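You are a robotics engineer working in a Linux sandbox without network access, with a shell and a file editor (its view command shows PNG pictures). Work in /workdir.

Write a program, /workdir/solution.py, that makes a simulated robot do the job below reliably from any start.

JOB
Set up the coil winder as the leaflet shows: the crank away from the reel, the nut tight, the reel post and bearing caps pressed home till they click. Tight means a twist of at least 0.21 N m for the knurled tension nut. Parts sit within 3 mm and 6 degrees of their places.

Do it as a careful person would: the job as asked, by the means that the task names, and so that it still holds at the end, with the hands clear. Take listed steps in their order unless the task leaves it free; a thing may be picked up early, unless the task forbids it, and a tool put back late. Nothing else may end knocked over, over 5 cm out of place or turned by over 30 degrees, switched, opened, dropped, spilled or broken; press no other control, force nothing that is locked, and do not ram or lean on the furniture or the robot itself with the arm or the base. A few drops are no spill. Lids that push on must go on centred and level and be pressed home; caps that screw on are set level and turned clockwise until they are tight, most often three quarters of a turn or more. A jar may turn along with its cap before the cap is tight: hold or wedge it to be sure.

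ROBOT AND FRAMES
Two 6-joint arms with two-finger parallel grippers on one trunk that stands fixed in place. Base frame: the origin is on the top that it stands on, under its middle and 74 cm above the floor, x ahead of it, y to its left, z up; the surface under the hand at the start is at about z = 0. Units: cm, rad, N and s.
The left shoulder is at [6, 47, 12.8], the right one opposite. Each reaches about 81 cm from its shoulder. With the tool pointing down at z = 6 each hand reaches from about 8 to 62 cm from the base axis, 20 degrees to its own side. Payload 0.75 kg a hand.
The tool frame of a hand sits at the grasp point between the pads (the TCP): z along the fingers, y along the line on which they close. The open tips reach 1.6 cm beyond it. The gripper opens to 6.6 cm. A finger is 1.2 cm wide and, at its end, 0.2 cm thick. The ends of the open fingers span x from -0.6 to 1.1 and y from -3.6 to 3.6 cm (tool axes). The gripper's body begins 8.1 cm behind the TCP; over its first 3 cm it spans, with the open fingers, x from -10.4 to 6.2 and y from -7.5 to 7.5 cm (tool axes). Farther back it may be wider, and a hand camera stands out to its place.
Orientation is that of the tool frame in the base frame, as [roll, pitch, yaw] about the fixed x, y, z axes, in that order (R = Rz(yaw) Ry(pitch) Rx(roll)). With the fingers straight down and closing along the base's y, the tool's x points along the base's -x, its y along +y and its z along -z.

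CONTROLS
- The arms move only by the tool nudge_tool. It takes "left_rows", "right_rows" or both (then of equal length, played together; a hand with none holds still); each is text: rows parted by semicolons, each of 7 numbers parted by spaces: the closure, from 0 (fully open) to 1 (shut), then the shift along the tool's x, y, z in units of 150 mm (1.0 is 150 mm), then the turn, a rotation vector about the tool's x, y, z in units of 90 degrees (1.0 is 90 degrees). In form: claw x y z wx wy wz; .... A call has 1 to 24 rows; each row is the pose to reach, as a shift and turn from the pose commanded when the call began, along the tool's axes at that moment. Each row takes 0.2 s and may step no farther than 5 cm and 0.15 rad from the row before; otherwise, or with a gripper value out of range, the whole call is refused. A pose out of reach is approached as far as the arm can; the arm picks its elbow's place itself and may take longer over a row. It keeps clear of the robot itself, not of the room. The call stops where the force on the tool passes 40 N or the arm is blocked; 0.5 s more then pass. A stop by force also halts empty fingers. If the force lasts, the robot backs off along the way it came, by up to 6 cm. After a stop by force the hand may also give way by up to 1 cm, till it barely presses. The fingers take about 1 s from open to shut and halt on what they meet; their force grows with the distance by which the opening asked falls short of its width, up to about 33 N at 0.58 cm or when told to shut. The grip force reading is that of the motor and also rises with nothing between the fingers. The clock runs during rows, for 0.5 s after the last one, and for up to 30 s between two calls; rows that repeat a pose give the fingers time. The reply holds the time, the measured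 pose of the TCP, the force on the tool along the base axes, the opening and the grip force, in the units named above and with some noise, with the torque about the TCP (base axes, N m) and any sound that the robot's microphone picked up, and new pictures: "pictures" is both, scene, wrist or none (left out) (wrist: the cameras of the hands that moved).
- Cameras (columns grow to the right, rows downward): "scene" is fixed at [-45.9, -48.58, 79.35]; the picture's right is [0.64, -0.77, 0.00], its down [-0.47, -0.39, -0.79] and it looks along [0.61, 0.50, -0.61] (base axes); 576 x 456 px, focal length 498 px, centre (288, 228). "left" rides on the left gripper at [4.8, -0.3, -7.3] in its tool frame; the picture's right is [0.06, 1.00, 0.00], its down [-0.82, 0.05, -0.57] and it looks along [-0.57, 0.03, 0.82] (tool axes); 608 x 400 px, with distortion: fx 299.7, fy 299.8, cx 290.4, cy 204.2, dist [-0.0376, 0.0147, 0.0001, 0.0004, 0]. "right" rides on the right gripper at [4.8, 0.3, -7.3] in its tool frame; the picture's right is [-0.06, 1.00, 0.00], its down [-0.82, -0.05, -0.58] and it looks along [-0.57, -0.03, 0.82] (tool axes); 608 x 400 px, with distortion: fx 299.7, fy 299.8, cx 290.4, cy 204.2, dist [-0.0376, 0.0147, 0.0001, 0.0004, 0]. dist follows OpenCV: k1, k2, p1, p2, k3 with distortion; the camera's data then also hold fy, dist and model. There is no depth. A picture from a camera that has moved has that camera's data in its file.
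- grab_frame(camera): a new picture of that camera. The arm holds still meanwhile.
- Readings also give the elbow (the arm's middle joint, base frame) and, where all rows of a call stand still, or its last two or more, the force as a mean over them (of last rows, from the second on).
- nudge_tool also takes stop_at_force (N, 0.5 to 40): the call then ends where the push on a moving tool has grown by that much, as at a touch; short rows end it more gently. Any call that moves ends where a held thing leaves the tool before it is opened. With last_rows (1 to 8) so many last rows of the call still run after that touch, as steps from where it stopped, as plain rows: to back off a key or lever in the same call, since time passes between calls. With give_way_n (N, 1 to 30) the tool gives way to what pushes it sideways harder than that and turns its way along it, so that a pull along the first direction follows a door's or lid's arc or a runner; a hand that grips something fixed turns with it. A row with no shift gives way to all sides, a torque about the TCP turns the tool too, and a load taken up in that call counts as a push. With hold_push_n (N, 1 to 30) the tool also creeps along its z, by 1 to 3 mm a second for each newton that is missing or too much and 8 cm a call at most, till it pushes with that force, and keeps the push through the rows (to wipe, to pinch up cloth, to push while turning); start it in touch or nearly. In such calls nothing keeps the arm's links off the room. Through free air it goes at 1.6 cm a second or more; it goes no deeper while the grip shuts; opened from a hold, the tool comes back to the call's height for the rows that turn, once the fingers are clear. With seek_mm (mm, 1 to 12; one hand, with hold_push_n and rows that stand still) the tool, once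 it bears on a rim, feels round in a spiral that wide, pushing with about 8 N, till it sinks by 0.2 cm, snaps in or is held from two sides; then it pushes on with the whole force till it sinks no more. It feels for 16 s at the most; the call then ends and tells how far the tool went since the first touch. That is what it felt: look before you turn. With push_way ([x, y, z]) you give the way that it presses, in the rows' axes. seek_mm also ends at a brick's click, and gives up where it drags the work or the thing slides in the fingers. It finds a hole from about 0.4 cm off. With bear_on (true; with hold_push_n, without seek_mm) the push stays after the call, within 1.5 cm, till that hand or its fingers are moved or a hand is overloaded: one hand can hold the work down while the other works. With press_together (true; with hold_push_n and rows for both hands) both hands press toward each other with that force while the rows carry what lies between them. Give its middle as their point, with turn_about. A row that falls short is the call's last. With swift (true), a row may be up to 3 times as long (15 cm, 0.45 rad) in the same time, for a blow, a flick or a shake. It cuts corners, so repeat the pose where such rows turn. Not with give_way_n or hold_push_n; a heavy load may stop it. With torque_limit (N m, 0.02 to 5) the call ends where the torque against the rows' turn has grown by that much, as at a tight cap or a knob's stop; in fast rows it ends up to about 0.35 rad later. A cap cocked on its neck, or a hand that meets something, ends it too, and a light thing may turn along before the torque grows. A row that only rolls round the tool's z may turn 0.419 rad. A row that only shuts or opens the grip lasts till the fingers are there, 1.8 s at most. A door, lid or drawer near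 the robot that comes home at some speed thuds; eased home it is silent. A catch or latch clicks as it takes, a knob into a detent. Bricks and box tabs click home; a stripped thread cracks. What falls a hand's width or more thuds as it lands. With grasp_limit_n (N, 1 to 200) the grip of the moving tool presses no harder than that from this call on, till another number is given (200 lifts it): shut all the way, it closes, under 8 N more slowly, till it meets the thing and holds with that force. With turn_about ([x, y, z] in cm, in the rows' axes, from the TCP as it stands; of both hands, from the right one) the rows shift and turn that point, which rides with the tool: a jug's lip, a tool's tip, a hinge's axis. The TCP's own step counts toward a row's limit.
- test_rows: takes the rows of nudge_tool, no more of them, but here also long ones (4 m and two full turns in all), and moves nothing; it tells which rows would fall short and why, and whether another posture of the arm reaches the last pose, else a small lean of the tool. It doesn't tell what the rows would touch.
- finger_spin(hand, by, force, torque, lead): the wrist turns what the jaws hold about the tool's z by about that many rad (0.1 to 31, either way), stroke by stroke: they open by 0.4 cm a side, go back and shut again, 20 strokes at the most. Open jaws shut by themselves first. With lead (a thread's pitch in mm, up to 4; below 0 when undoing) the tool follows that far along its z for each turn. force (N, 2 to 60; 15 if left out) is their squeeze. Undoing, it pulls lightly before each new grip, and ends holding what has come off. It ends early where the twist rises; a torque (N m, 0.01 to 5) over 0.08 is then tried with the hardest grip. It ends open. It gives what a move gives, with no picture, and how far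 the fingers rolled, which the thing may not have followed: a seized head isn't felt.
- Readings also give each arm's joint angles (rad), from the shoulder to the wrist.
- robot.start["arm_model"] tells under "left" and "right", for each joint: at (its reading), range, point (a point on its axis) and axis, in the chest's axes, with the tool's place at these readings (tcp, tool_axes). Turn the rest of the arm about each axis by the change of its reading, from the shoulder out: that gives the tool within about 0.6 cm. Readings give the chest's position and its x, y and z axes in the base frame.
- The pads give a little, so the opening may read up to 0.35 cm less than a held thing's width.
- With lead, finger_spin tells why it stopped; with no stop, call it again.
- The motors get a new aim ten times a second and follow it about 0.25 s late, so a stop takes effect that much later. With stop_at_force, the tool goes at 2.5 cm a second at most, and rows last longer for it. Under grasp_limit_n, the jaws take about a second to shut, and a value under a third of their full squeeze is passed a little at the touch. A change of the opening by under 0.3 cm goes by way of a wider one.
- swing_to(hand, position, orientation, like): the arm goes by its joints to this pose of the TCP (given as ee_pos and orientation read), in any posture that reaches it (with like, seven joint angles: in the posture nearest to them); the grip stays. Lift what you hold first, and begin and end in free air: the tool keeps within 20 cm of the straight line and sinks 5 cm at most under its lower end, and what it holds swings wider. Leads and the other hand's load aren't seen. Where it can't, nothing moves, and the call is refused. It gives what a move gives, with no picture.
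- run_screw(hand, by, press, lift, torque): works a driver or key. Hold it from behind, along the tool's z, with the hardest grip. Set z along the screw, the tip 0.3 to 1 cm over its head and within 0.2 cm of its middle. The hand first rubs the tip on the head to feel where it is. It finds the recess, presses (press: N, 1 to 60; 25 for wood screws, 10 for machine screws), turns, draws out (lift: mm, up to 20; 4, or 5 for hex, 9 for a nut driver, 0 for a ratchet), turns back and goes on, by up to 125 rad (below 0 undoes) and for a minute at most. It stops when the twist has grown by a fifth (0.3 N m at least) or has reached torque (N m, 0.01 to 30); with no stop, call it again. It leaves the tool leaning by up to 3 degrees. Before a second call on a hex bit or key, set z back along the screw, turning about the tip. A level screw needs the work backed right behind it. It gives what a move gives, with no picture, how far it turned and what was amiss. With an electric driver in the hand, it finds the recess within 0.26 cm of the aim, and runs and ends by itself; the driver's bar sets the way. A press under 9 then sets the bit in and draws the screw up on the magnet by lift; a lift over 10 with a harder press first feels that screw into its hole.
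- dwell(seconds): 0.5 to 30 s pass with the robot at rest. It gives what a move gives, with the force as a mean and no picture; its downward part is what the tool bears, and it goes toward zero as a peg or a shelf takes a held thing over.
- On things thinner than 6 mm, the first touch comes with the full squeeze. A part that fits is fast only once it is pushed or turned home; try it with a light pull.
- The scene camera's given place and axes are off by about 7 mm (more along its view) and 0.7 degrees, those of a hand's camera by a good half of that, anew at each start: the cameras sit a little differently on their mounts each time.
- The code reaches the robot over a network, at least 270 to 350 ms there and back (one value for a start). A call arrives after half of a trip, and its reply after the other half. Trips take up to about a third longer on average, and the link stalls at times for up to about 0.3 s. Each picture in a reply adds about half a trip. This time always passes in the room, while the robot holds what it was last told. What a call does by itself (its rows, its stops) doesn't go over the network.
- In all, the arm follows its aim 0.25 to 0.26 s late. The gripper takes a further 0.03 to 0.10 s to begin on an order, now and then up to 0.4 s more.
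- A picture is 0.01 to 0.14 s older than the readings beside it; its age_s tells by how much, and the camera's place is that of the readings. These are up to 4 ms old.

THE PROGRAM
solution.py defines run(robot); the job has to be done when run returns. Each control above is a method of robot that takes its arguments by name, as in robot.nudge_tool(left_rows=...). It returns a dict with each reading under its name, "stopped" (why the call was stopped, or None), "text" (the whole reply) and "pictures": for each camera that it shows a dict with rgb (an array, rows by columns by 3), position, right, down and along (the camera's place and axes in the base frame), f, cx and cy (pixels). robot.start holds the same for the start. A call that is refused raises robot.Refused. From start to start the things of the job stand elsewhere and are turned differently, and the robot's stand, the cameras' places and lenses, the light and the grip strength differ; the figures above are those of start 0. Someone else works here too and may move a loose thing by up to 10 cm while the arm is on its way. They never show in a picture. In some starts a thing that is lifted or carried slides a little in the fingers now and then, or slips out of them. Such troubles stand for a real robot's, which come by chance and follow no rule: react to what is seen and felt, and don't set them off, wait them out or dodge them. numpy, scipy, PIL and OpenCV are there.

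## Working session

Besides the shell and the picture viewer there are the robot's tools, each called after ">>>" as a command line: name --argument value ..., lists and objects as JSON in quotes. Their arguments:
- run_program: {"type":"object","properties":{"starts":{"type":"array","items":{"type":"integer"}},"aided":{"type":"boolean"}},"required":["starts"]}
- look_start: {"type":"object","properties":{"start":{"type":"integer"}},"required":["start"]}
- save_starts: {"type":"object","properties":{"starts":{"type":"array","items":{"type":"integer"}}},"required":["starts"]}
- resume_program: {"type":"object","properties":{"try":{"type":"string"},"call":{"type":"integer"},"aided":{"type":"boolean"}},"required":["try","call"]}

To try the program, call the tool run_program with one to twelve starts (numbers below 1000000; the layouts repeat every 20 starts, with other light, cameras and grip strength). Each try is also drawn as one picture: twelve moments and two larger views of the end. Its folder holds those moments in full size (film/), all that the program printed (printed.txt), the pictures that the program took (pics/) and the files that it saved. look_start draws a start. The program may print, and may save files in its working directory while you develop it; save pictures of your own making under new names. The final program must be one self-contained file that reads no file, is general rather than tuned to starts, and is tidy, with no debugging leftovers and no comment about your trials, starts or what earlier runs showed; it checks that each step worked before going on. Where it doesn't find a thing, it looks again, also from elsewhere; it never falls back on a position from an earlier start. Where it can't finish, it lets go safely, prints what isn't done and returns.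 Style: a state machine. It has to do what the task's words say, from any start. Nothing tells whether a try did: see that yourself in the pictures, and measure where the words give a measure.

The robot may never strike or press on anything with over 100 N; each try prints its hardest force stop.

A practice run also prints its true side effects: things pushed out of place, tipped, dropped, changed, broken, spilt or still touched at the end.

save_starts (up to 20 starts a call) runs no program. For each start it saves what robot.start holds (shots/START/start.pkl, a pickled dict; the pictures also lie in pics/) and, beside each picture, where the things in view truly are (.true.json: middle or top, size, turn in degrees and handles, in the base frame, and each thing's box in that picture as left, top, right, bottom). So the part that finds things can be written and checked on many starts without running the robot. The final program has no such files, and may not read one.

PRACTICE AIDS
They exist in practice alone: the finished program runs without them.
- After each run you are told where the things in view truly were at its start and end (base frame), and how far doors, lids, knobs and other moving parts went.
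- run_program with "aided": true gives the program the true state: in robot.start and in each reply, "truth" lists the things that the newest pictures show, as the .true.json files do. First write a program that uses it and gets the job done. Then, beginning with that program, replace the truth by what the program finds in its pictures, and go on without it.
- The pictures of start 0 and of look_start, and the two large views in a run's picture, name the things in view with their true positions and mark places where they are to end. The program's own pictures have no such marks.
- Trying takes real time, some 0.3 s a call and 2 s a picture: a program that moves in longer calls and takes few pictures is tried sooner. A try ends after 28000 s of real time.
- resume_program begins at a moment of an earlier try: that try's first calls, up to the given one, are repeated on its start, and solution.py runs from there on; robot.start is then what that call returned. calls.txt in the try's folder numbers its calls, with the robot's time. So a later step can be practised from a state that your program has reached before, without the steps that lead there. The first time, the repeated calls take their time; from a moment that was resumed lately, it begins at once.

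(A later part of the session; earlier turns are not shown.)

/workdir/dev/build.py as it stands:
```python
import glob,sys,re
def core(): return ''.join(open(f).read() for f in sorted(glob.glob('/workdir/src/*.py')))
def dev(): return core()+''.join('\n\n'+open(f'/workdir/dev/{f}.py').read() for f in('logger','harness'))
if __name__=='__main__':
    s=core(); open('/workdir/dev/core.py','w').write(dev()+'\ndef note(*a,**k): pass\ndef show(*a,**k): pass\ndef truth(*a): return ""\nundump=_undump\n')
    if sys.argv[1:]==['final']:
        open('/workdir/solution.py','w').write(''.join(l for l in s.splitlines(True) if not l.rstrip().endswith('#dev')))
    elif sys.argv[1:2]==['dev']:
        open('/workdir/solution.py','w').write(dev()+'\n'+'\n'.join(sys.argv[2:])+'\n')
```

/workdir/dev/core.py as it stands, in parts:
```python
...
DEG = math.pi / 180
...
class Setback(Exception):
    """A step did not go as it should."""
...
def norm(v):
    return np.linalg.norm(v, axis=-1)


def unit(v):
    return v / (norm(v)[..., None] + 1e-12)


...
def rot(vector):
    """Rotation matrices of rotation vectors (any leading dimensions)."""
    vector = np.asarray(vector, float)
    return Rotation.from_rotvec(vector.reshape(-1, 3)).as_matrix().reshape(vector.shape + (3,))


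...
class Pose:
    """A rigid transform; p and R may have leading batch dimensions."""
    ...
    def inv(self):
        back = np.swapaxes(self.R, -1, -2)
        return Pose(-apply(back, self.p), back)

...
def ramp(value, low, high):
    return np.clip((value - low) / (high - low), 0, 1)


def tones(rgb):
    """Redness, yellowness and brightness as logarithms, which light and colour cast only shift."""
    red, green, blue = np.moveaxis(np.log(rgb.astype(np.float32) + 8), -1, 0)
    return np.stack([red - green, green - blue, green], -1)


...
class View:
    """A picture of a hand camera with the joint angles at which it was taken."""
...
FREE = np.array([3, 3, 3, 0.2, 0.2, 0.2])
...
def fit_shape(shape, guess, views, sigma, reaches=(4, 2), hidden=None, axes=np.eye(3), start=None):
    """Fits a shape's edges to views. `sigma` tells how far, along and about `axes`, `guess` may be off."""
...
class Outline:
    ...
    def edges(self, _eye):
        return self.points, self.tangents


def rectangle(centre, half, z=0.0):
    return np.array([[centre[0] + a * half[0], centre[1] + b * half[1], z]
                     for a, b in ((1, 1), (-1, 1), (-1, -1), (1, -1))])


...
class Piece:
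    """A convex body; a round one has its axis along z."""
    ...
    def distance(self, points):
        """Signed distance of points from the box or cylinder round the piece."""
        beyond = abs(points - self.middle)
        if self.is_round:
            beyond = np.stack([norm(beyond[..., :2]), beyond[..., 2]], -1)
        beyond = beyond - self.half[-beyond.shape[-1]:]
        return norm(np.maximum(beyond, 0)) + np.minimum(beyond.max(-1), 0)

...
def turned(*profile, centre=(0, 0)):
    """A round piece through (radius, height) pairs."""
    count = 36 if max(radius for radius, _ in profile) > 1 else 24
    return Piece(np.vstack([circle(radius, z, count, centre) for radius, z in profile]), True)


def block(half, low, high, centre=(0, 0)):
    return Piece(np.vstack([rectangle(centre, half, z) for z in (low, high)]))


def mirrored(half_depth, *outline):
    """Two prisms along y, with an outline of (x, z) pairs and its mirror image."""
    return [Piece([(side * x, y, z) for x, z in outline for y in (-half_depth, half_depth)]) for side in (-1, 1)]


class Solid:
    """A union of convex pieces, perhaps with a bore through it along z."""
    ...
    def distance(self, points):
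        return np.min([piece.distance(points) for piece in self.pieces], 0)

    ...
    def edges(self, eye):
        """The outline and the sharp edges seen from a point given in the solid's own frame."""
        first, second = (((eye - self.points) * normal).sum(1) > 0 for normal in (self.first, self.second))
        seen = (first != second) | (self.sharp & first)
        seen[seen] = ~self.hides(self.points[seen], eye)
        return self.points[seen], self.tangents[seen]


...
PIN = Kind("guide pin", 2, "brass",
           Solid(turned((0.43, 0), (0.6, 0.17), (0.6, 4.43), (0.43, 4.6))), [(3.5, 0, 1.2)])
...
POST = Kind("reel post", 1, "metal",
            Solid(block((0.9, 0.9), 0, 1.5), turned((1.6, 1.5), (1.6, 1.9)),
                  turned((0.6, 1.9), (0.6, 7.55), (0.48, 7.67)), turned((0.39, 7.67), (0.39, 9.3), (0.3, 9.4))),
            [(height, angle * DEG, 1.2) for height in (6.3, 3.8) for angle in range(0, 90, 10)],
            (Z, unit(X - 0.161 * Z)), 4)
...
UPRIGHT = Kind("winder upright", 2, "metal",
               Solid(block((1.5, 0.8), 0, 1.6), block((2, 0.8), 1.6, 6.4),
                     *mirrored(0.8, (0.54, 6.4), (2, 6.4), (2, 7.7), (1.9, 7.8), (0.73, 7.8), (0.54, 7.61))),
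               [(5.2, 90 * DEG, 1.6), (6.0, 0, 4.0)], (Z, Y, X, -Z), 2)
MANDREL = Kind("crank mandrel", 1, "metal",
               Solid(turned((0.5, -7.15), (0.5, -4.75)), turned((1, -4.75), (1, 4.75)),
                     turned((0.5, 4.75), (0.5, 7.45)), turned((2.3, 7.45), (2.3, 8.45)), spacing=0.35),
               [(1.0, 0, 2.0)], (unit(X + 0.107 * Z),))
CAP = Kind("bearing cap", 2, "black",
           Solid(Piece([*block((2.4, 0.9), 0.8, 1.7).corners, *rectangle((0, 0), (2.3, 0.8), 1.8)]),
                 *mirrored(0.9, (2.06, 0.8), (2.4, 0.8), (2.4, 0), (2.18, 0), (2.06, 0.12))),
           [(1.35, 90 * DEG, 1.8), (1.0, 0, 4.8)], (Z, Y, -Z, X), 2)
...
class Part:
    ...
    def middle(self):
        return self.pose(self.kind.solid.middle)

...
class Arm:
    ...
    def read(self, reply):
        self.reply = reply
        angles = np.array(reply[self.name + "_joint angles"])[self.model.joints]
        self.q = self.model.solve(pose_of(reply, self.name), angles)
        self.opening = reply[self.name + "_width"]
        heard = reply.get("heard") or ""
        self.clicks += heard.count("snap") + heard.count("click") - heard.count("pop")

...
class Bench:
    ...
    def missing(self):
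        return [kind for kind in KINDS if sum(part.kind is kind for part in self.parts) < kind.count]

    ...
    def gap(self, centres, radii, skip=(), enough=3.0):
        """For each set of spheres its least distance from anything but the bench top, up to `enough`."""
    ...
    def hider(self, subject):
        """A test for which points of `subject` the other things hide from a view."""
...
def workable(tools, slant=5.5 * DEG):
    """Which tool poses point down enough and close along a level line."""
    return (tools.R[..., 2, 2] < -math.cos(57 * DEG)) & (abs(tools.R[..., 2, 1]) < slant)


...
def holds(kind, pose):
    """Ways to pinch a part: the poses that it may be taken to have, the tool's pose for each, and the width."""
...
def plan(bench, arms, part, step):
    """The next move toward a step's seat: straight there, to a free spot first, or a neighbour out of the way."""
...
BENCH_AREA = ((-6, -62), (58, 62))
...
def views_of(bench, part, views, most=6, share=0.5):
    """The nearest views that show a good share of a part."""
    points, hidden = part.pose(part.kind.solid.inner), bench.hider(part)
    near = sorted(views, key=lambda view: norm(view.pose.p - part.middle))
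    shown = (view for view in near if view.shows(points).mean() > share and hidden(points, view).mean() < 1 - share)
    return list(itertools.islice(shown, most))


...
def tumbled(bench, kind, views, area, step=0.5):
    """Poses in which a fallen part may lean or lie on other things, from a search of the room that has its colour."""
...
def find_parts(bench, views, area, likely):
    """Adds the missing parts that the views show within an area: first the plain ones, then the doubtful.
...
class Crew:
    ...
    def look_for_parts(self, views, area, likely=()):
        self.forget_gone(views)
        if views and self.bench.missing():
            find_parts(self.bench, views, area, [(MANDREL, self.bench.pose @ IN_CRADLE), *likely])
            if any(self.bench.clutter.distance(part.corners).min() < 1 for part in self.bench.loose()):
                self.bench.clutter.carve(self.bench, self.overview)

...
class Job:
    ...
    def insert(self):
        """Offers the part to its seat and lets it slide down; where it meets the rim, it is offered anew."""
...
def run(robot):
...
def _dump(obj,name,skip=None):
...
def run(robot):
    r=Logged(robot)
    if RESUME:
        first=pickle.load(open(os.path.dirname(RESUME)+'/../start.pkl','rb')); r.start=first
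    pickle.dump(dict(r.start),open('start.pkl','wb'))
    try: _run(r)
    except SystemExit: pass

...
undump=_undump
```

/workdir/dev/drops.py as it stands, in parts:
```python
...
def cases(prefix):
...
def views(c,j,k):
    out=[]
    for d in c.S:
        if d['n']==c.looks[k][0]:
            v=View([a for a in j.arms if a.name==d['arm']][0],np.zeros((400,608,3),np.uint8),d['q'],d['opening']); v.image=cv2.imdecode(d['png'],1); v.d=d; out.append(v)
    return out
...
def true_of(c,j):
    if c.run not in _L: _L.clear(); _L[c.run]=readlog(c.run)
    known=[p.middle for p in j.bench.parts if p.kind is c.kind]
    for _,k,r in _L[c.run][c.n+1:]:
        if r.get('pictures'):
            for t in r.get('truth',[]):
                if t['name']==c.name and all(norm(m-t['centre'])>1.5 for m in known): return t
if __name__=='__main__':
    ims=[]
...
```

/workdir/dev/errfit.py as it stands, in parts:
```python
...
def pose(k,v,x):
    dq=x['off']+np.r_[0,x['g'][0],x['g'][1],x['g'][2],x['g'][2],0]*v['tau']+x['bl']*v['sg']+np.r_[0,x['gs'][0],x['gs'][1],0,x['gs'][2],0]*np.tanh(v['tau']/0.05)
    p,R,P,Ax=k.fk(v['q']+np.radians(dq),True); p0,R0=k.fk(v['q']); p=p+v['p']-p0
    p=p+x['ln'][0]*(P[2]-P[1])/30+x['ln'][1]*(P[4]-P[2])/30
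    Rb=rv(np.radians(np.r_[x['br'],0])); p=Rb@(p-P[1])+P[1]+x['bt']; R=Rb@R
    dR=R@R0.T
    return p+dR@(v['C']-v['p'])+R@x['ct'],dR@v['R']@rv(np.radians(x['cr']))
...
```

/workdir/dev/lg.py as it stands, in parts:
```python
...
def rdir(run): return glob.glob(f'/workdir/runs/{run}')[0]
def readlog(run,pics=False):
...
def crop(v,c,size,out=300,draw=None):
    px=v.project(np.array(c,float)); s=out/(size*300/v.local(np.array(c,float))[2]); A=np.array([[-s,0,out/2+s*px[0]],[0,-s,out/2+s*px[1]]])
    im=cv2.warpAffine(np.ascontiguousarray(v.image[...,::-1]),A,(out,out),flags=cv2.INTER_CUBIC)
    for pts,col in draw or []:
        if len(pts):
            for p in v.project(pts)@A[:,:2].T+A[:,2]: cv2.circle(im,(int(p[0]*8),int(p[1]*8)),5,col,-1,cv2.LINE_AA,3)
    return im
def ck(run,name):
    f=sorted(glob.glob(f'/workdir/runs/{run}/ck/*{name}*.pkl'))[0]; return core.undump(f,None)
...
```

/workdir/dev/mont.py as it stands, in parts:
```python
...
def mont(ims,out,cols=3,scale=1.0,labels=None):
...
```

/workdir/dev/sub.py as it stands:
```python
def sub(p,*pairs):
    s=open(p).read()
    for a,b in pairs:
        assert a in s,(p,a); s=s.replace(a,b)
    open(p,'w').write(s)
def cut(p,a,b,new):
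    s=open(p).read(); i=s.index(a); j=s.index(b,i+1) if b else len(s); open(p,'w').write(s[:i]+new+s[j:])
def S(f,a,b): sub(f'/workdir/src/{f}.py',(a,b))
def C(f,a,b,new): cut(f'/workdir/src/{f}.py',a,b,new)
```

```bash
cd /workdir && cat > dev/t.py <<'EOF'
from drops import *
D=[]
for c in cases('034'):
    j=ck(c.run,c.ck); t=true_of(c,j)
    if c.kind is MANDREL:
        for v in views(c,j,0)[:4]:
            T=tones(v.image)-v.arm.wood; m=(T[...,0]>.35)&(v.free>0)
            if m.sum()>200:
                H=np.histogram2d(T[m][:,0],T[m][:,1],[np.arange(.3,1.3,.1),np.arange(-.8,1,.15)])[0]; D.append(H/H.sum())
print(np.arange(-.8,1,.15)); print((np.mean(D,0)*1000).round().astype(int))
EOF
./py dev/t.py
```

```text
[-0.8  -0.65 -0.5  -0.35 -0.2  -0.05  0.1   0.25  0.4   0.55  0.7   0.85]
[[  0   0   0  18  13  32  38  12   0   0   0]
 [  0   0   0  34  26  43  82  71  24   0   0]
 [  0   0   0  41  47  46  27   5   9   2   0]
 [  0   0   0  51  65  39   7   0   0   0   0]
 [  0   0   0  52 113  44   1   0   0   0   0]
 [  0   0   0   3  49   5   0   0   0   0   0]
 [  0   0   0   0   0   0   0   0   0   0   0]
 [  0   0   0   0   0   0   0   0   0   0   0]
 [  0   0   0   0   0   0   0   0   0   0   0]]
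```

```bash
cd /workdir && cat > /tmp/e3.py <<'EOF'
import sys; sys.path.insert(0,'dev')
from sub import *
S('b_camera','''                cork=plain * ramp(red + yellow, -0.06, 0.2),
''','''                cork=plain * ramp(red + yellow, -0.06, 0.2),
                crank=np.maximum(metal, orange * ramp(red - yellow, 0.35, 0.5)),
''')
S('d2_parts','"crank mandrel", 1, "metal"','"crank mandrel", 1, "crank"')
S('i_find','''        found = []
''','''        if spread and area is not BENCH_AREA:
            tries += [Part(kind, pose, -0.08) for kind in bench.missing() for pose in tumbled(bench, kind, views, area)]
        found = []
''')
EOF
python3 /tmp/e3.py; python3 dev/build.py; cat > dev/tdrop.py <<'EOF'
from drops import *
def prep(c):
    j=ck(c.run,c.ck); t=true_of(c,j); b=j.bench
    for k in b.missing():
        if k is not c.kind: b.parts.append(Part(k,Pose([0,0,-50]),1,True,True))
    nom=np.array([27 if b.pose.p[0]>24.5 else 22,min((-7,-2,3,8),key=lambda y:abs(y-b.pose.p[1])),b.pose.p[2]])
    t['c']=np.array(t['centre'])+b.pose.p-nom
    return j,t
def err(p,t):
    if p.kind is MANDREL: return max(norm(p.pose(1.65*Z)-t['c'])-.3,0),0
    a=p.pose.tilt/DEG; return norm(p.middle-t['c']),min(abs(a-t['tilt']),abs(180-a-t['tilt']) if p.kind.reversible else 999)
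if __name__=='__main__':
  sel=sys.argv[2:]; ims=[]
  for i,c in enumerate(cases(sys.argv[1])):
    key=f'{c.run[-3:]}:{c.n}'
    if sel and (i%2!=int(sel[0][1]) if sel[0][0]=='h' else key not in sel): continue
    j,t=prep(c); b=j.bench; known=list(b.parts); o=''; good=False; t0=time.process_time()
    for k in range(len(c.looks)):
        if norm(c.looks[k][1].mean(0)-c.looks[0][1].mean(0))>.01: continue
        V=views(c,j,k); find_parts(b,V,c.looks[k][1],[]); new=[p for p in b.parts if p not in known]
        if new:
            p=new[0]; e=err(p,t); good=e[0]<.55 and e[1]<7; o+=f' {k}: {p.likeness:.2f} e{e[0]:.2f} a{e[1]:.0f}'
            if sel and sel[0][0]!='h' or not good:
              for v in (views_of(b,p,V)*2)[:2]:
                im=crop(v,p.middle,max(8,2.6*c.kind.solid.radius),260,[(p.pose(p.kind.solid.edges(p.pose.inv()(v.pose.p))[0]),(0,255,0))]); cv2.putText(im,key,(2,12),0,.4,(0,255,255)); ims.append(im)
            core._dump(j,f'/tmp/D{key}.pkl'); break
        o+=f' {k}: -'
    if not good or p.likeness<.68 or sel and sel[0][0]!='h': print(key,c.name,c.flags[:8],'OK' if good else 'BAD',o,f"d{norm(c.looks[0][1].mean(0)-t['c'][:2]):.0f} {time.process_time()-t0:.0f}s",flush=True)
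  if ims: mont(ims,f'v/td{sel[0] if sel and sel[0][0]=="h" else ""}.png',6)
EOF
./py dev/tdrop.py 034 h0 > /tmp/o0 & ./py dev/tdrop.py 034 h1 > /tmp/o1; wait; cat /tmp/o0 /tmp/o1
```

```text
131:199 guide roller LLLLGP BAD  0: - 1: - d28 3s
131:836 crank mandrel LLLLLG OK  0: - 1: 0.60 e0.00 a0 d1 15s
133:61 guide pin LLLP OK  0: 0.60 e0.15 a1 d4 7s
133:818 winder upright LLLP BAD  0: - 1: - d19 14s
133:956 bearing cap LLP BAD  0: - 1: - d23 7s
134:326 reel post LLP OK  0: 0.67 e0.13 a0 d8 6s
134:710 winder upright LLPPP OK  0: 0.65 e0.05 a0 d4 11s
135:300 reel post LLPP OK  0: 0.63 e0.09 a0 d7 5s
130:934 crank mandrel LLLLG OK  0: 0.56 e0.00 a0 d1 5s
131:321 reel post LLPSLP OK  0: 0.63 e0.06 a0 d7 8s
131:898 bearing cap LLP BAD  0: - 1: - d0 18s
132:240 guide roller LLLP OK  0: - 1: 0.62 e0.19 a0 d20 3s
132:972 bearing cap LLLLLG OK  0: 0.68 e0.15 a0 d5 5s
133:907 crank mandrel LLLG OK  0: - 1: 0.54 e0.05 a0 d13 8s
135:851 crank mandrel LLLG OK  0: 0.52 e0.00 a0 d2 7s
```

```bash
cd /workdir && sed -i 's/,260,\[/,int(os.environ.get("PX",260)),[/; s/.png'"'"',6)/.png'"'"',1600\/\/len(ims[0]))/' dev/tdrop.py && PX=530 ./py dev/tdrop.py 034 131:836 130:934 133:907 135:851 134:812 132:866
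```

```text
130:934 crank mandrel LLLLG OK  0: 0.56 e0.00 a0 d1 5s
131:836 crank mandrel LLLLLG OK  0: - 1: 0.60 e0.00 a0 d1 14s
132:866 crank mandrel LP OK  0: 0.82 e0.00 a0 d10 0s
133:907 crank mandrel LLLG OK  0: - 1: 0.54 e0.05 a0 d13 8s
134:812 crank mandrel LLLLLLG OK  0: 0.75 e0.00 a0 d11 0s
135:851 crank mandrel LLLG OK  0: 0.52 e0.00 a0 d2 7s
```

View /workdir/v/td.png

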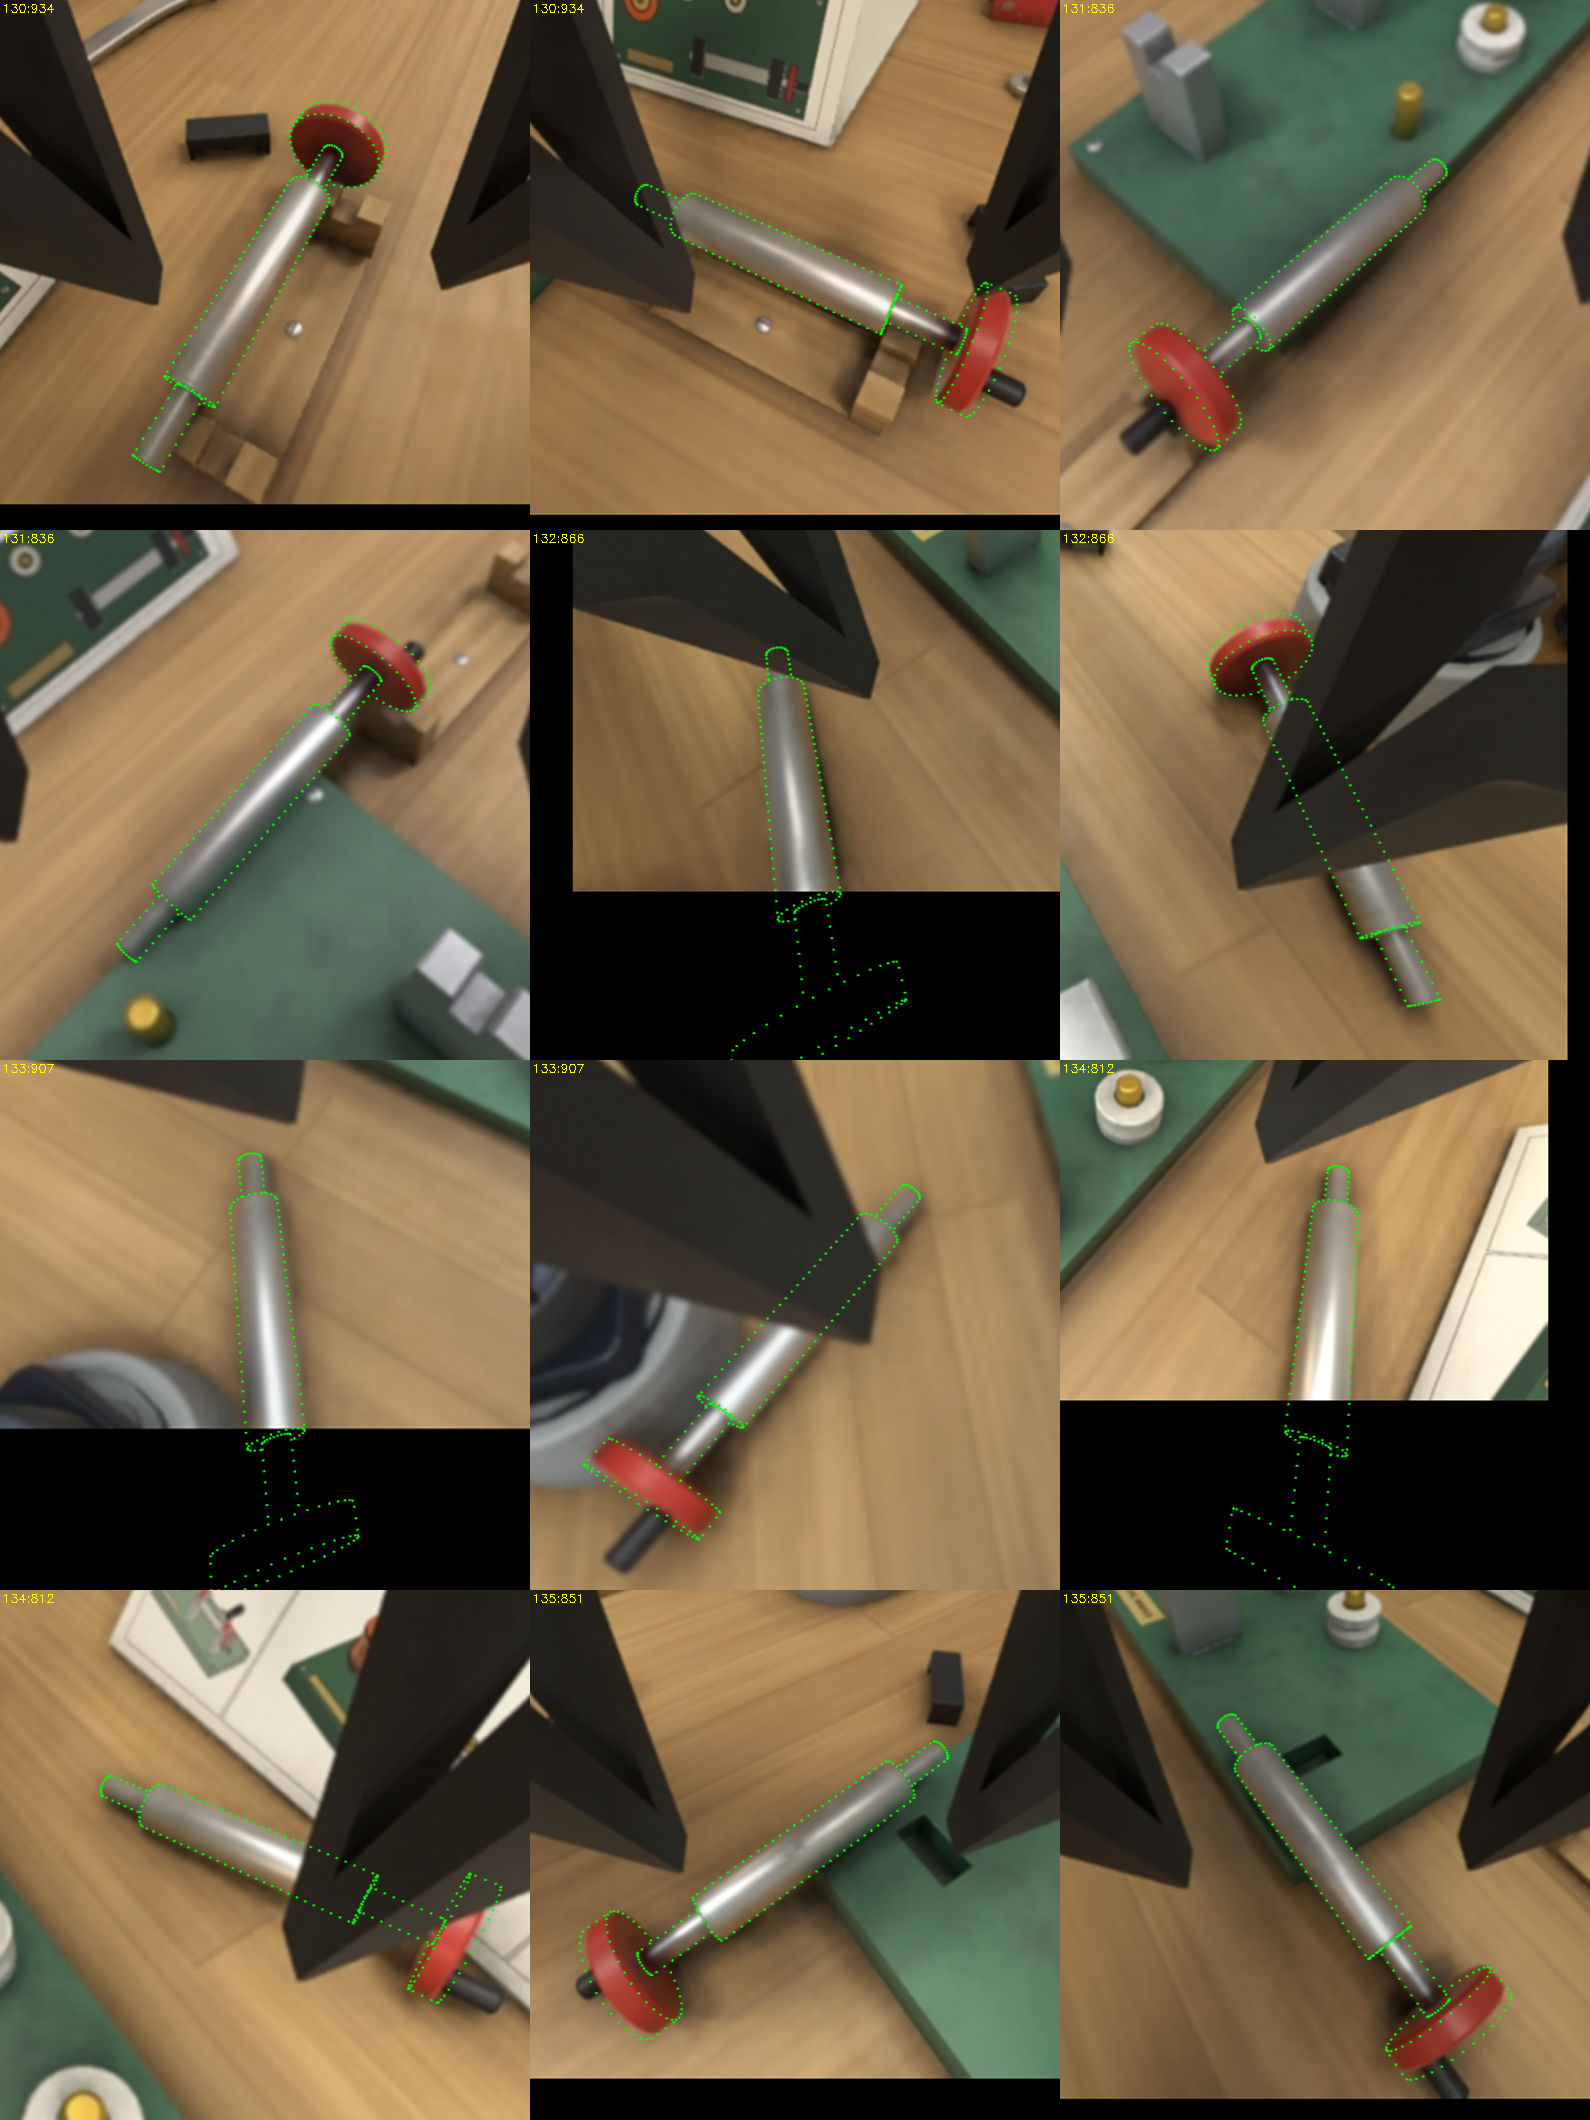

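```bash
cd /workdir && cat > dev/t.py <<'EOF'
from drops import *
D=[]
for c in cases('034'):
    if c.kind is MANDREL:
        j=core.undump(f'/tmp/D{c.run[-3:]}:{c.n}.pkl',None); p=[p for p in j.bench.parts if p.kind is MANDREL][0]
        V=views(c,j,0)+(views(c,j,1) if len(c.looks)>1 else []); D.append((j,p,views_of(j.bench,p,V,5)))
def mk(a):
    e0,b0,b1,w0,w1,R,c,cb,r=a
    return Solid(turned((0.5,e0),(0.5,b0)),turned((r-cb,b0),(r,b0+cb),(r,b1-cb),(r-cb,b1)),turned((.5,b1),(.5,w0)),turned((R-c,w0),(R,w0+c),(R,w1-c),(R-c,w1)),spacing=.35)
def sc(a):
    s=mk(a); return np.array([fit_shape(s,p.pose,V,FREE,(3,2,2),j.bench.hider(p)).support for j,p,V in D])
a=np.array([-7.15,-4.75,4.75,7.45,8.45,2.3,0,0,1.]); print(sc(a))
for it in range(2):
  for k in (6,5,4,3,7,8,0,1,2):
    ds=[d for d in(-.1,-.05,0,.05,.1,.15,.2) if k not in(6,7) or a[k]+d>=0]
    S=[sc(a+d*np.eye(9)[k]).mean() for d in ds]; a[k]+=ds[np.argmax(S)]; print(k,np.array(S),a[k])
print(a,sc(a))
EOF
./py dev/t.py
```

```text
[0.638 0.605 0.852 0.594 0.652 0.578]
6 [0.653 0.647 0.649 0.668 0.666] 0.15
5 [0.62  0.669 0.668 0.658 0.618 0.625 0.616] 2.25
4 [0.678 0.664 0.669 0.651 0.604 0.595 0.601] 8.35
3 [0.73  0.693 0.678 0.665 0.648 0.633 0.629] 7.3500000000000005
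7 [0.73  0.743 0.743 0.733 0.715] 0.1
8 [0.601 0.701 0.743 0.678 0.57  0.555 0.523] 1.0
0 [0.718 0.723 0.743 0.754 0.771 0.76  0.748] -7.050000000000001
1 [0.729 0.75  0.771 0.754 0.731 0.698 0.702] -4.75
2 [0.712 0.742 0.771 0.775 0.778 0.743 0.716] 4.85
6 [0.765 0.782 0.778 0.735 0.693 0.681 0.675] 0.09999999999999999
5 [0.711 0.766 0.782 0.759 0.705 0.674 0.661] 2.25
4 [0.74  0.775 0.782 0.759 0.719 0.71  0.695] 8.35
3 [0.708 0.747 0.782 0.768 0.737 0.723 0.699] 7.3500000000000005
7 [0.737 0.747 0.782 0.787 0.779 0.758 0.728] 0.15000000000000002
8 [0.638 0.74  0.787 0.707 0.585 0.536 0.547] 1.0
0 [0.753 0.774 0.787 0.782 0.766 0.758 0.755] -7.050000000000001
1 [0.74  0.775 0.787 0.779 0.752 0.726 0.711] -4.75
2 [0.763 0.783 0.787 0.762 0.727 0.716 0.721] 4.85
[-7.05 -4.75  4.85  7.35  8.35  2.25  0.1   0.15  1.  ] [0.874 0.879 0.89  0.657 0.691 0.733]
```

```bash
cd /workdir && cat > dev/tdim.py <<'EOF'
from drops import *
def chb(hx,hy,z0,z1,c,c0=None,c1=None,cx=0):
    c0=c if c0 is None else c0; c1=c if c1 is None else c1
    return Piece([*block((hx,hy),z0+c0,z1-c1,(cx,0)).corners,*rectangle((cx,0),(hx-c0,hy-c0),z0),*rectangle((cx,0),(hx-c1,hy-c1),z1)])
M={'post':(POST,[.9,0,1.5,1.9,1.6,.6,7.55,7.67,.48,.39,9.4,0],lambda f,fc,z1,z2,R,r,z3,z4,r2,r3,top,c:Solid(chb(f,f,0,z1,fc,c1=0),turned((R-c,z1),(R,z1+c),(R,z2-c),(R-c,z2)),turned((r,z2),(r,z3),(r2,z4)),turned((r3,z4),(r3,top-.1),(r3-.09,top)))),
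 'pin':(PIN,[.6,.17,4.6],lambda r,c,h:Solid(turned((r-c,0),(r,c),(r,h-c),(r-c,h)))),
 'upright':(UPRIGHT,[1.5,.8,0,1.6,2,.8,6.4,.54,7.8],lambda fx,fy,fc,z1,x,y,z2,s,top:Solid(chb(fx,fy,0,z1,fc,c1=0),block((x,y),z1,z2),*mirrored(y,(s,z2),(x,z2),(x,top-.1),(x-.1,top),(s+.19,top),(s,top-.19)))),
 'mandrel':(MANDREL,[-7.1,4.8,7.3,8.3,2.25,.1,.15,.5,0],lambda e0,b,w0,w1,R,c,cb,r,ce:Solid(turned((r-ce,e0),(r,e0+ce),(r,-b)),turned((1-cb,-b),(1,-b+cb),(1,b-cb),(1-cb,b)),turned((r,b),(r,w0)),turned((R-c,w0),(R,w0+c),(R,w1-c),(R-c,w1)),spacing=.35)),
 'cap':(CAP,[2.4,.9,.8,.1,2.06,.48,.7,.5],lambda x,y,z,c,xi,px,py,pz:Solid(chb(x,y,z,1.8,c,c0=0),*mirrored(y,(xi,z),(x,z),(x,0),(xi+.12,0),(xi,.12)),block((px,py),pz,z))),
}
for name in sys.argv[1:]:
  kind,a,mk=M[name]; a=np.array(a,float); D=[]
  for c in cases('034'):
    if c.kind is kind and os.path.exists(f'/tmp/D{c.run[-3:]}:{c.n}.pkl'):
        j=core.undump(f'/tmp/D{c.run[-3:]}:{c.n}.pkl',None); p=j.bench.parts[-1]
        V=views(c,j,0)+(views(c,j,1) if len(c.looks)>1 and c.flags[1]=='L' else []); D.append((j,p,views_of(j.bench,p,V,5)))
  def sc(s): return np.array([fit_shape(s,p.pose,V,FREE,(3,2,2),j.bench.hider(p)).support for j,p,V in D])
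  print(name,sc(kind.solid),sc(mk(*a)))
  for k in range(len(a)):
    ds=[d for d in(-.1,-.05,0,.05,.1,.15,.2) if a[k]<0 or a[k]+d>=0]; S=[]
    for d in ds:
        try: S.append(sc(mk(*(a+d*np.eye(len(a))[k]))).mean())
        except Exception: S.append(0)
    d=ds[np.argmax(np.array(S)+.004*(np.array(ds)==0))]; a[k]+=d
    if d: print(' ',mk.__code__.co_varnames[k],np.array(S),round(a[k],2))
  print(a,sc(mk(*a)))
EOF
./py dev/tdim.py post pin mandrel > /tmp/o0 & ./py dev/tdim.py upright cap > /tmp/o1; wait; cat /tmp/o0 /tmp/o1; grep -h -A12 mandrel start0/pics/*.json shots/0/pics/*true.json 2>/dev/null | tr -d ' \n' | cut -c1-200
```

```text
post [0.796 0.698 0.772 0.833 0.695 0.504] [0.796 0.698 0.772 0.833 0.695 0.504]
  f [0.729 0.73  0.716 0.716 0.709 0.702 0.694] 0.85
  fc [0.73  0.727 0.733 0.737 0.73 ] 0.15
  R [0.714 0.748 0.737 0.674 0.633 0.578 0.575] 1.55
[0.85 0.15 1.5  1.9  1.55 0.6  7.55 7.67 0.48 0.39 9.4  0.  ] [0.848 0.695 0.817 0.854 0.713 0.559]
pin [0.902 0.735 0.797 0.312 0.852 0.781 0.576 0.77  0.79  0.831 0.779 0.741] [0.887 0.722 0.791 0.312 0.836 0.785 0.605 0.771 0.79  0.831 0.779 0.741]
[0.6  0.17 4.6 ] [0.887 0.722 0.791 0.312 0.836 0.785 0.605 0.771 0.79  0.831 0.779 0.741]
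mandrel [0.638 0.605 0.852 0.594 0.652 0.578] [0.873 0.887 0.887 0.657 0.698 0.719]
  ce [0.787 0.792 0.792 0.788 0.788] 0.05
[-7.1   4.8   7.3   8.3   2.25  0.1   0.15  0.5   0.05] [0.876 0.891 0.899 0.655 0.704 0.727]
upright [0.8   0.888 0.834 0.711 0.846 0.81  0.789 0.789 0.776 0.806 0.828] [0.8   0.888 0.834 0.711 0.846 0.81  0.789 0.789 0.776 0.806 0.828]
  fx [0.794 0.811 0.807 0.789 0.762 0.749 0.747] 1.45
  fy [0.817 0.818 0.811 0.809 0.786 0.766 0.763] 0.75
  fc [0.818 0.828 0.833 0.829 0.821] 0.1
  z1 [0.803 0.811 0.833 0.838 0.793 0.731 0.686] 1.65
[1.45 0.75 0.1  1.65 2.   0.8  6.4  0.54 7.8 ] [0.853 0.896 0.847 0.781 0.9   0.857 0.854 0.765 0.782 0.825 0.858]
cap [0.829 0.797 0.856 0.774 0.788 0.793 0.78  0.86  0.842] [0.815 0.801 0.787 0.763 0.768 0.76  0.744 0.864 0.797]
  px [0.794 0.814 0.789 0.766 0.746 0.74  0.737] 0.43
[2.4  0.9  0.8  0.1  2.06 0.43 0.7  0.5 ] [0.839 0.836 0.837 0.772 0.793 0.795 0.791 0.863 0.803]
{"time_s":0.0,"things":[{"name":"winderupright","centre":[19.3,17.5,3.9],"size":[1.6,4.0,7.8],"yaw":133.0,"tilt":0,"foot_top_z":[0.0,7.8]},{"name":"winderupright","centre":[36.3,4.3,3.9],"size":[1.6,4
```

```bash
cd /workdir && cat > /tmp/e4.py <<'EOF'
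import sys; sys.path.insert(0,'dev')
from sub import *
C('d2_parts','''               Solid(turned((0.5, -7.15)''','''CAP = Kind''','''               Solid(turned((0.5, -7.1), (0.5, -4.8)), turned((0.85, -4.8), (1, -4.65), (1, 4.65), (0.85, 4.8)),
                     turned((0.5, 4.8), (0.5, 7.3)), turned((2.15, 7.3), (2.25, 7.4), (2.25, 8.2), (2.15, 8.3)),
                     spacing=0.35),
               [(1.0, 0, 2.0)], (unit(X + 0.104 * Z),))
''')
S('i_find','''    odds = agreed.ravel().astype(float) ** 2 + 1e-9
''','''    odds = np.maximum(agreed - 1.5 * ndimage.gaussian_filter(agreed, 3 / step), 1e-5).ravel().astype(float) ** 2
''')
S('i_find','''    agreed *= (bench.gap(cells[:, None], np.zeros(1)) > 0).reshape(agreed.shape)
''','''    agreed *= (bench.gap(cells[:, None], np.zeros(1)) > 0).reshape(agreed.shape) & (bench.clutter.distance(room) > 0)
''')
S('i_find','if spread and area is not BENCH_AREA:','if spread and bench.clutter.field is not None:')
EOF
cat dev/sub.py; python3 /tmp/e4.py; python3 dev/build.py; grep -n -A6 "^MANDREL" src/d2_parts.py
cat > dev/tsurv.py <<'EOF'
from tdrop import *
for i,c in enumerate([c for c in cases(sys.argv[1]) if 'G' in c.flags]):
    if i%2!=int(sys.argv[2]): continue
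    d=rdir(c.run); N=[int(l.split()[0]) for l in open(d+'/notes.txt') if 'LOOKED 24' in l and c.n<int(l.split()[0])<=c.end]
    if not N: continue
    j,t=prep(c); b=j.bench; A={a.name:a for a in j.arms}; V=[]
    F={h:sorted(glob.glob(f'{d}/pics/*_{h}.png'),key=lambda s:int(os.path.basename(s).split('_')[0]))[1:] for h in('left','right')}
    for n,(_,k,r) in list(enumerate(readlog(c.run)))[1:N[0]+1]:
        for h in r['pictures']: V.append((h,r,F[h].pop(0)))
    W=[]
    for h,r,f in V[-24:]: A[h].read(r); W.append(View(A[h],cv2.imread(f)[...,::-1],A[h].q,A[h].opening))
    known=list(b.parts); t0=time.process_time(); find_parts(b,W,BENCH_AREA,[]); new=[p for p in b.parts if p not in known]
    print(c.run[-3:],c.n,c.name,c.flags,[(round(p.likeness,2),np.array(err(p,t)),p.middle) for p in new],round(time.process_time()-t0),flush=True)
EOF
(./py dev/tdrop.py 034 h0; ./py dev/tsurv.py 034 0) > /tmp/o0 & (./py dev/tdrop.py 034 h1; ./py dev/tsurv.py 034 1) > /tmp/o1; wait; cat /tmp/o0 /tmp/o1
```

```text
def sub(p,*pairs):
    s=open(p).read()
    for a,b in pairs:
        assert a in s,(p,a); s=s.replace(a,b)
    open(p,'w').write(s)
def cut(p,a,b,new):
    s=open(p).read(); i=s.index(a); j=s.index(b,i+1) if b else len(s); open(p,'w').write(s[:i]+new+s[j:])
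def S(f,a,b): sub(f'/workdir/src/{f}.py',(a,b))
def C(f,a,b,new): cut(f'/workdir/src/{f}.py',a,b,new)
60:MANDREL = Kind("crank mandrel", 1, "crank",
61-               Solid(turned((0.5, -7.1), (0.5, -4.8)), turned((0.85, -4.8), (1, -4.65), (1, 4.65), (0.85, 4.8)),
62-                     turned((0.5, 4.8), (0.5, 7.3)), turned((2.15, 7.3), (2.25, 7.4), (2.25, 8.2), (2.15, 8.3)),
63-                     spacing=0.35),
64-               [(1.0, 0, 2.0)], (unit(X + 0.104 * Z),))
65-CAP = Kind("bearing cap", 2, "black",
66-           Solid(Piece([*block((2.4, 0.9), 0.8, 1.7).corners, *rectangle((0, 0), (2.3, 0.8), 1.8)]),
130:879 winder upright LLLLG BAD  0: - 1: 0.53 e0.61 a2 d10 21s
131:199 guide roller LLLLGP BAD  0: - 1: - d28 3s
133:61 guide pin LLLP OK  0: 0.60 e0.15 a0 d4 5s
133:818 winder upright LLLP BAD  0: - 1: - d19 12s
133:956 bearing cap LLP BAD  0: - 1: - d23 6s
134:326 reel post LLP OK  0: 0.67 e0.13 a0 d8 3s
134:710 winder upright LLPPP OK  0: 0.65 e0.05 a0 d4 8s
135:300 reel post LLPP OK  0: 0.65 e0.10 a0 d7 4s
130 122 guide pin LLLLLLLLLLG [(0.59, array([0.511, 0.002]), array([41.665, -7.924,  0.601]))] 12
130 879 winder upright LLLLG [(np.float64(0.57), array([0.421, 0.004]), array([41.964, 17.204,  2.001]))] 30
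131 199 guide roller LLLLGP [(np.float64(0.55), array([58.205, 89.995]), array([47.088, 15.646,  1.6  ]))] 14
131 836 crank mandrel LLLLLG [(np.float64(0.77), array([0, 0]), array([ 33.836, -13.971,   4.311]))] 19
133 483 copper wire reel LLLG [(0.82, array([0.164, 0.343]), array([32.997, 19.005,  3.827]))] 14
133 628 knurled tension nut LLLPLLLLG [] 12
134 812 crank mandrel LLLLLLG [(np.float64(0.65), array([0, 0]), array([43.278, -0.209,  1.543]))] 19
135 459 copper wire reel LPLLLG [] 20
135 800 winder upright LLLG [(np.float64(0.54), array([62.847,  5.212]), array([ 54.425, -43.827,   1.3  ]))] 33
131:321 reel post LLPSLP OK  0: 0.63 e0.06 a0 d7 8s
132:240 guide roller LLLP OK  0: - 1: 0.62 e0.19 a0 d20 3s
132:972 bearing cap LLLLLG OK  0: 0.67 e0.15 a0 d5 4s
133:907 crank mandrel LLLG OK  0: - 1: 0.57 e0.00 a0 d13 8s
130 608 knurled tension nut LLPLLLLLG [] 10
130 934 crank mandrel LLLLG [(np.float64(0.72), array([0, 0]), array([ 34.301, -28.63 ,   3.914]))] 15
131 671 knurled tension nut LLLLLLG [(np.float64(0.86), array([0.031, 0.002]), array([16.75 ,  2.501,  0.7  ]))] 2
132 972 bearing cap LLLLLG [(np.float64(0.63), array([0.299, 7.994]), array([ 35.62 , -16.211,   0.903]))] 24
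133 533 blue collar LPLLLG [] 13
133 907 crank mandrel LLLG [(np.float64(0.63), array([0, 0]), array([ 8.49 , -1.635,  1.544]))] 16
135 392 cork brake disc LLPLLLLLG [(np.float64(0.59), array([53.647, 15.039]), array([  2.768, -36.026,   8.496]))] 13
135 559 blue collar LPLLLG [] 13
135 851 crank mandrel LLLG [(np.float64(0.62), array([0, 0]), array([ 21.28 , -17.515,   3.31 ]))] 22
```

```bash
cd /workdir && cat > dev/tdplan.py <<'EOF'
from tdrop import *
sel=sys.argv[2:]
for i,c in enumerate(cases(sys.argv[1])):
    key=f'{c.run[-3:]}:{c.n}'
    if (i%2!=int(sel[0][1]) or c.flags in('LP','LLP','LLPP','LPP','LLLP') if sel[0][0]=='h' else key not in sel) or not os.path.exists(f'/tmp/D{key}.pkl'): continue
    j=core.undump(f'/tmp/D{key}.pkl',None); b=j.bench; p=b.parts[-1]; o=f'{p.middle.round(1)} t{p.pose.tilt/DEG:.0f} '; t0=time.process_time()
    for a in j.arms: a.shunned=[]
    for k in range(6):
        m=plan(b,j.arms,p,j.step)
        if not m:
            o+=' NONE'
            if b.leeway>=.5: break
            b.leeway+=.25; continue
        o+=f" [{'' if m.part is p else m.part.kind.name} {m.arm.name[0]} {m.cost:.1f} l{180-(m.source@m.hold).tilt/DEG:.0f}/{180-(m.target@m.hold).tilt/DEG:.0f} s{math.asin((m.source@m.hold).R[2,1])/DEG:.0f} {'seat' if m.to_seat else round(m.target.tilt/DEG)}]"; m.part.pose=m.target
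        if m.to_seat: break
    print(key,c.name,o,round(time.process_time()-t0),flush=True)
EOF
./py dev/tdplan.py 034 h0 > /tmp/o0 & ./py dev/tdplan.py 034 h1 > /tmp/o1; wait; cat /tmp/o0 /tmp/o1
```

```text
130:608 knurled tension nut [ 7.8 26.2  0.7] t180  [ l 8.0 l35/55 s-0 90] [ r 3.1 l35/55 s-0 seat] 16
130:879 winder upright [41.8 17.3  2.3] t88  [ l 11.1 l37/35 s1 90] [ r 2.5 l35/55 s0 seat] 7
131:585 blue collar [32.  14.4  1.5] t90  NONE NONE [ l 8.3 l2/0 s2 90] [ l 3.0 l35/55 s-0 seat] 19
131:836 crank mandrel [ 33.8 -14.    4.4] t79  [ r 0.4 l11/0 s-3 seat] 0
132:734 winder upright [22.5 -6.1  3.2] t90  [ l 4.3 l35/55 s0 0] [ r -1.1 l0/0 s0 seat] 3
133:483 copper wire reel [33.  19.   3.8] t132  [ l 0.6 l4/45 s-1 seat] 3
133:628 knurled tension nut [21.6 35.8  1.5] t90  [ l 3.7 l35/55 s0 seat] 3
134:710 winder upright [15.4  7.   0.8] t90  [ l 8.1 l0/0 s-0 90] [ l 4.8 l35/55 s-0 0] [ r -0.4 l10/10 s0 seat] 14
135:459 copper wire reel [25.9  4.6  4.4] t0  [ l -0.8 l0/0 s0 seat] 2
135:800 winder upright [33.1 15.2  1.8] t89  NONE NONE NONE 0
130:122 guide pin [42.1 -7.9  0.6] t90  NONE NONE NONE 7
130:725 winder upright [31.3 19.8  3.8] t90  [ l 4.6 l0/0 s0 90] [ r 2.5 l35/55 s-0 seat] 4
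130:934 crank mandrel [ 34.3 -28.6   3.9] t90  [ r -0.2 l3/0 s3 seat] 0
130:1049 bearing cap [ 24.7 -11.2   3.3] t180  [ r 11.7 l45/45 s-0 90] [ r 3.3 l35/55 s-0 seat] 11
131:321 reel post [28.7  3.9  3.5] t99  [ l 5.7 l44/55 s0 seat] 35
131:671 knurled tension nut [16.7  2.5  0.7] t180  [ l 9.5 l35/55 s0 90] [ l 2.2 l35/55 s0 seat] 10
132:972 bearing cap [ 35.5 -16.2   1.3] t8  [ r 2.1 l8/0 s8 seat] 1
133:533 blue collar [30.1  3.2  3. ] t0  [ l 2.4 l0/0 s0 seat] 2
133:907 crank mandrel [ 8.5 -1.7  1.5] t84  [ l 2.6 l41/35 s0 seat] 0
133:1040 bearing cap [ 23.9 -21.4   0.9] t90  [ r 5.8 l0/0 s0 90] [ l 3.6 l45/45 s-0 seat] 9
134:513 blue collar [44.3 34.9  1.4] t93  NONE [ l 6.5 l4/0 s-2 90] [ l 4.3 l35/55 s-0 seat] 429
134:812 crank mandrel [43.2 -0.2  1.5] t84  [ l 0.6 l26/20 s0 seat] 0
135:392 cork brake disc [20.9 14.1  1.9] t56  [ l 4.1 l21/35 s1 seat] 14
135:559 blue collar [24.4 -1.6  3. ] t0  [ l 2.3 l0/0 s0 seat] 6
135:851 crank mandrel [ 21.3 -17.4   3.4] t98  [ r 1.5 l8/0 s3 seat] 0
135:960 bearing cap [ 28.6 -26.6   0.9] t180  [ r 10.9 l45/45 s-0 90] [ r 2.6 l55/35 s0 seat] 36
```

```bash
cd /workdir && cat > /tmp/e5.py <<'EOF'
import sys; sys.path.insert(0,'dev')
from sub import *
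S('h_plan','def holds(kind, pose):','def holds(kind, pose, leeway):')
S('h_plan','''    floor = pose(kind.solid.corners)[:, 2].min()
''','''    floor = pose(kind.solid.corners)[:, 2].min()
    slant = ((25 if kind.turns == 2 else 5.5) + 40 * leeway) * DEG
''')
S('h_plan','workable(poses @ hold, 25 * DEG if kind.turns == 2 else 5.5 * DEG)','workable(poses @ hold, slant)')
S('h_plan','holds(part.kind, pose), arms','holds(part.kind, pose, bench.leeway), arms')
S('i_find','np.random.default_rng(len(bench.phantoms))','np.random.default_rng(views[0].image[0, :9].ravel())')
S('i_find','Rotation.random(2700, 0)','Rotation.random(2700, chance)')
S('k_job','self.move = self.seat = self.foot_seen = None','self.move = self.seat = self.foot_seen = self.lost_at = None')
S('k_job','''        self.hints = [(part.middle, 30, 20), (part.middle, 20, 11)]
''','''        self.hints = [(part.middle, 30, 20), (part.middle, 20, 11)]
        if self.move and part is self.move.part:
            self.lost_at = part.middle
''')
S('k_job','''            self.crew.look_for_parts(self.crew.overview, BENCH_AREA, likely)
''','''            self.crew.look_for_parts(self.crew.overview, BENCH_AREA, likely)
            if self.lost_at is not None:
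                self.hints = [(self.lost_at + rot(2.4 * self.surveys * Z) @ (6 * X), 22, 14)]
''')
S('k_job','''        if height < min(0.75, depth - 0.4) or arm.clicks > 0:
''','''        if height < -0.75:
            raise Setback(f"the {part.kind.name} met no seat")
        if height < min(0.75, depth - 0.4) or arm.clicks > 0:
''')
EOF
python3 /tmp/e5.py; python3 dev/build.py; ./py dev/tdplan.py 034 135:800 130:122 131:585; python3 -c "import scipy; print(scipy.__version__)"
```

```text
130:122 guide pin [42.1 -7.9  0.6] t90  NONE [ r 8.1 l10/0 s-10 90] [ r 2.7 l35/55 s0 seat] 12
131:585 blue collar [32.  14.4  1.5] t90  NONE [ l 12.8 l8/0 s8 90] [ l 4.3 l35/55 s0 seat] 28
135:800 winder upright [33.1 15.2  1.8] t89  NONE NONE NONE 3
1.16.1
```

```bash
cd /workdir && python3 dev/build.py dev "STOP=lambda j,s:_R[0].last['t']>5000" "$(cat dev/drop.py)" "GIVE_UP=False; SKIP_NUT=False" && tail -3 solution.py
```

```text
def reach_nut(self): return self.advance if SKIP_NUT else _rn(self)
Job.reach_nut=reach_nut
GIVE_UP=False; SKIP_NUT=False
```

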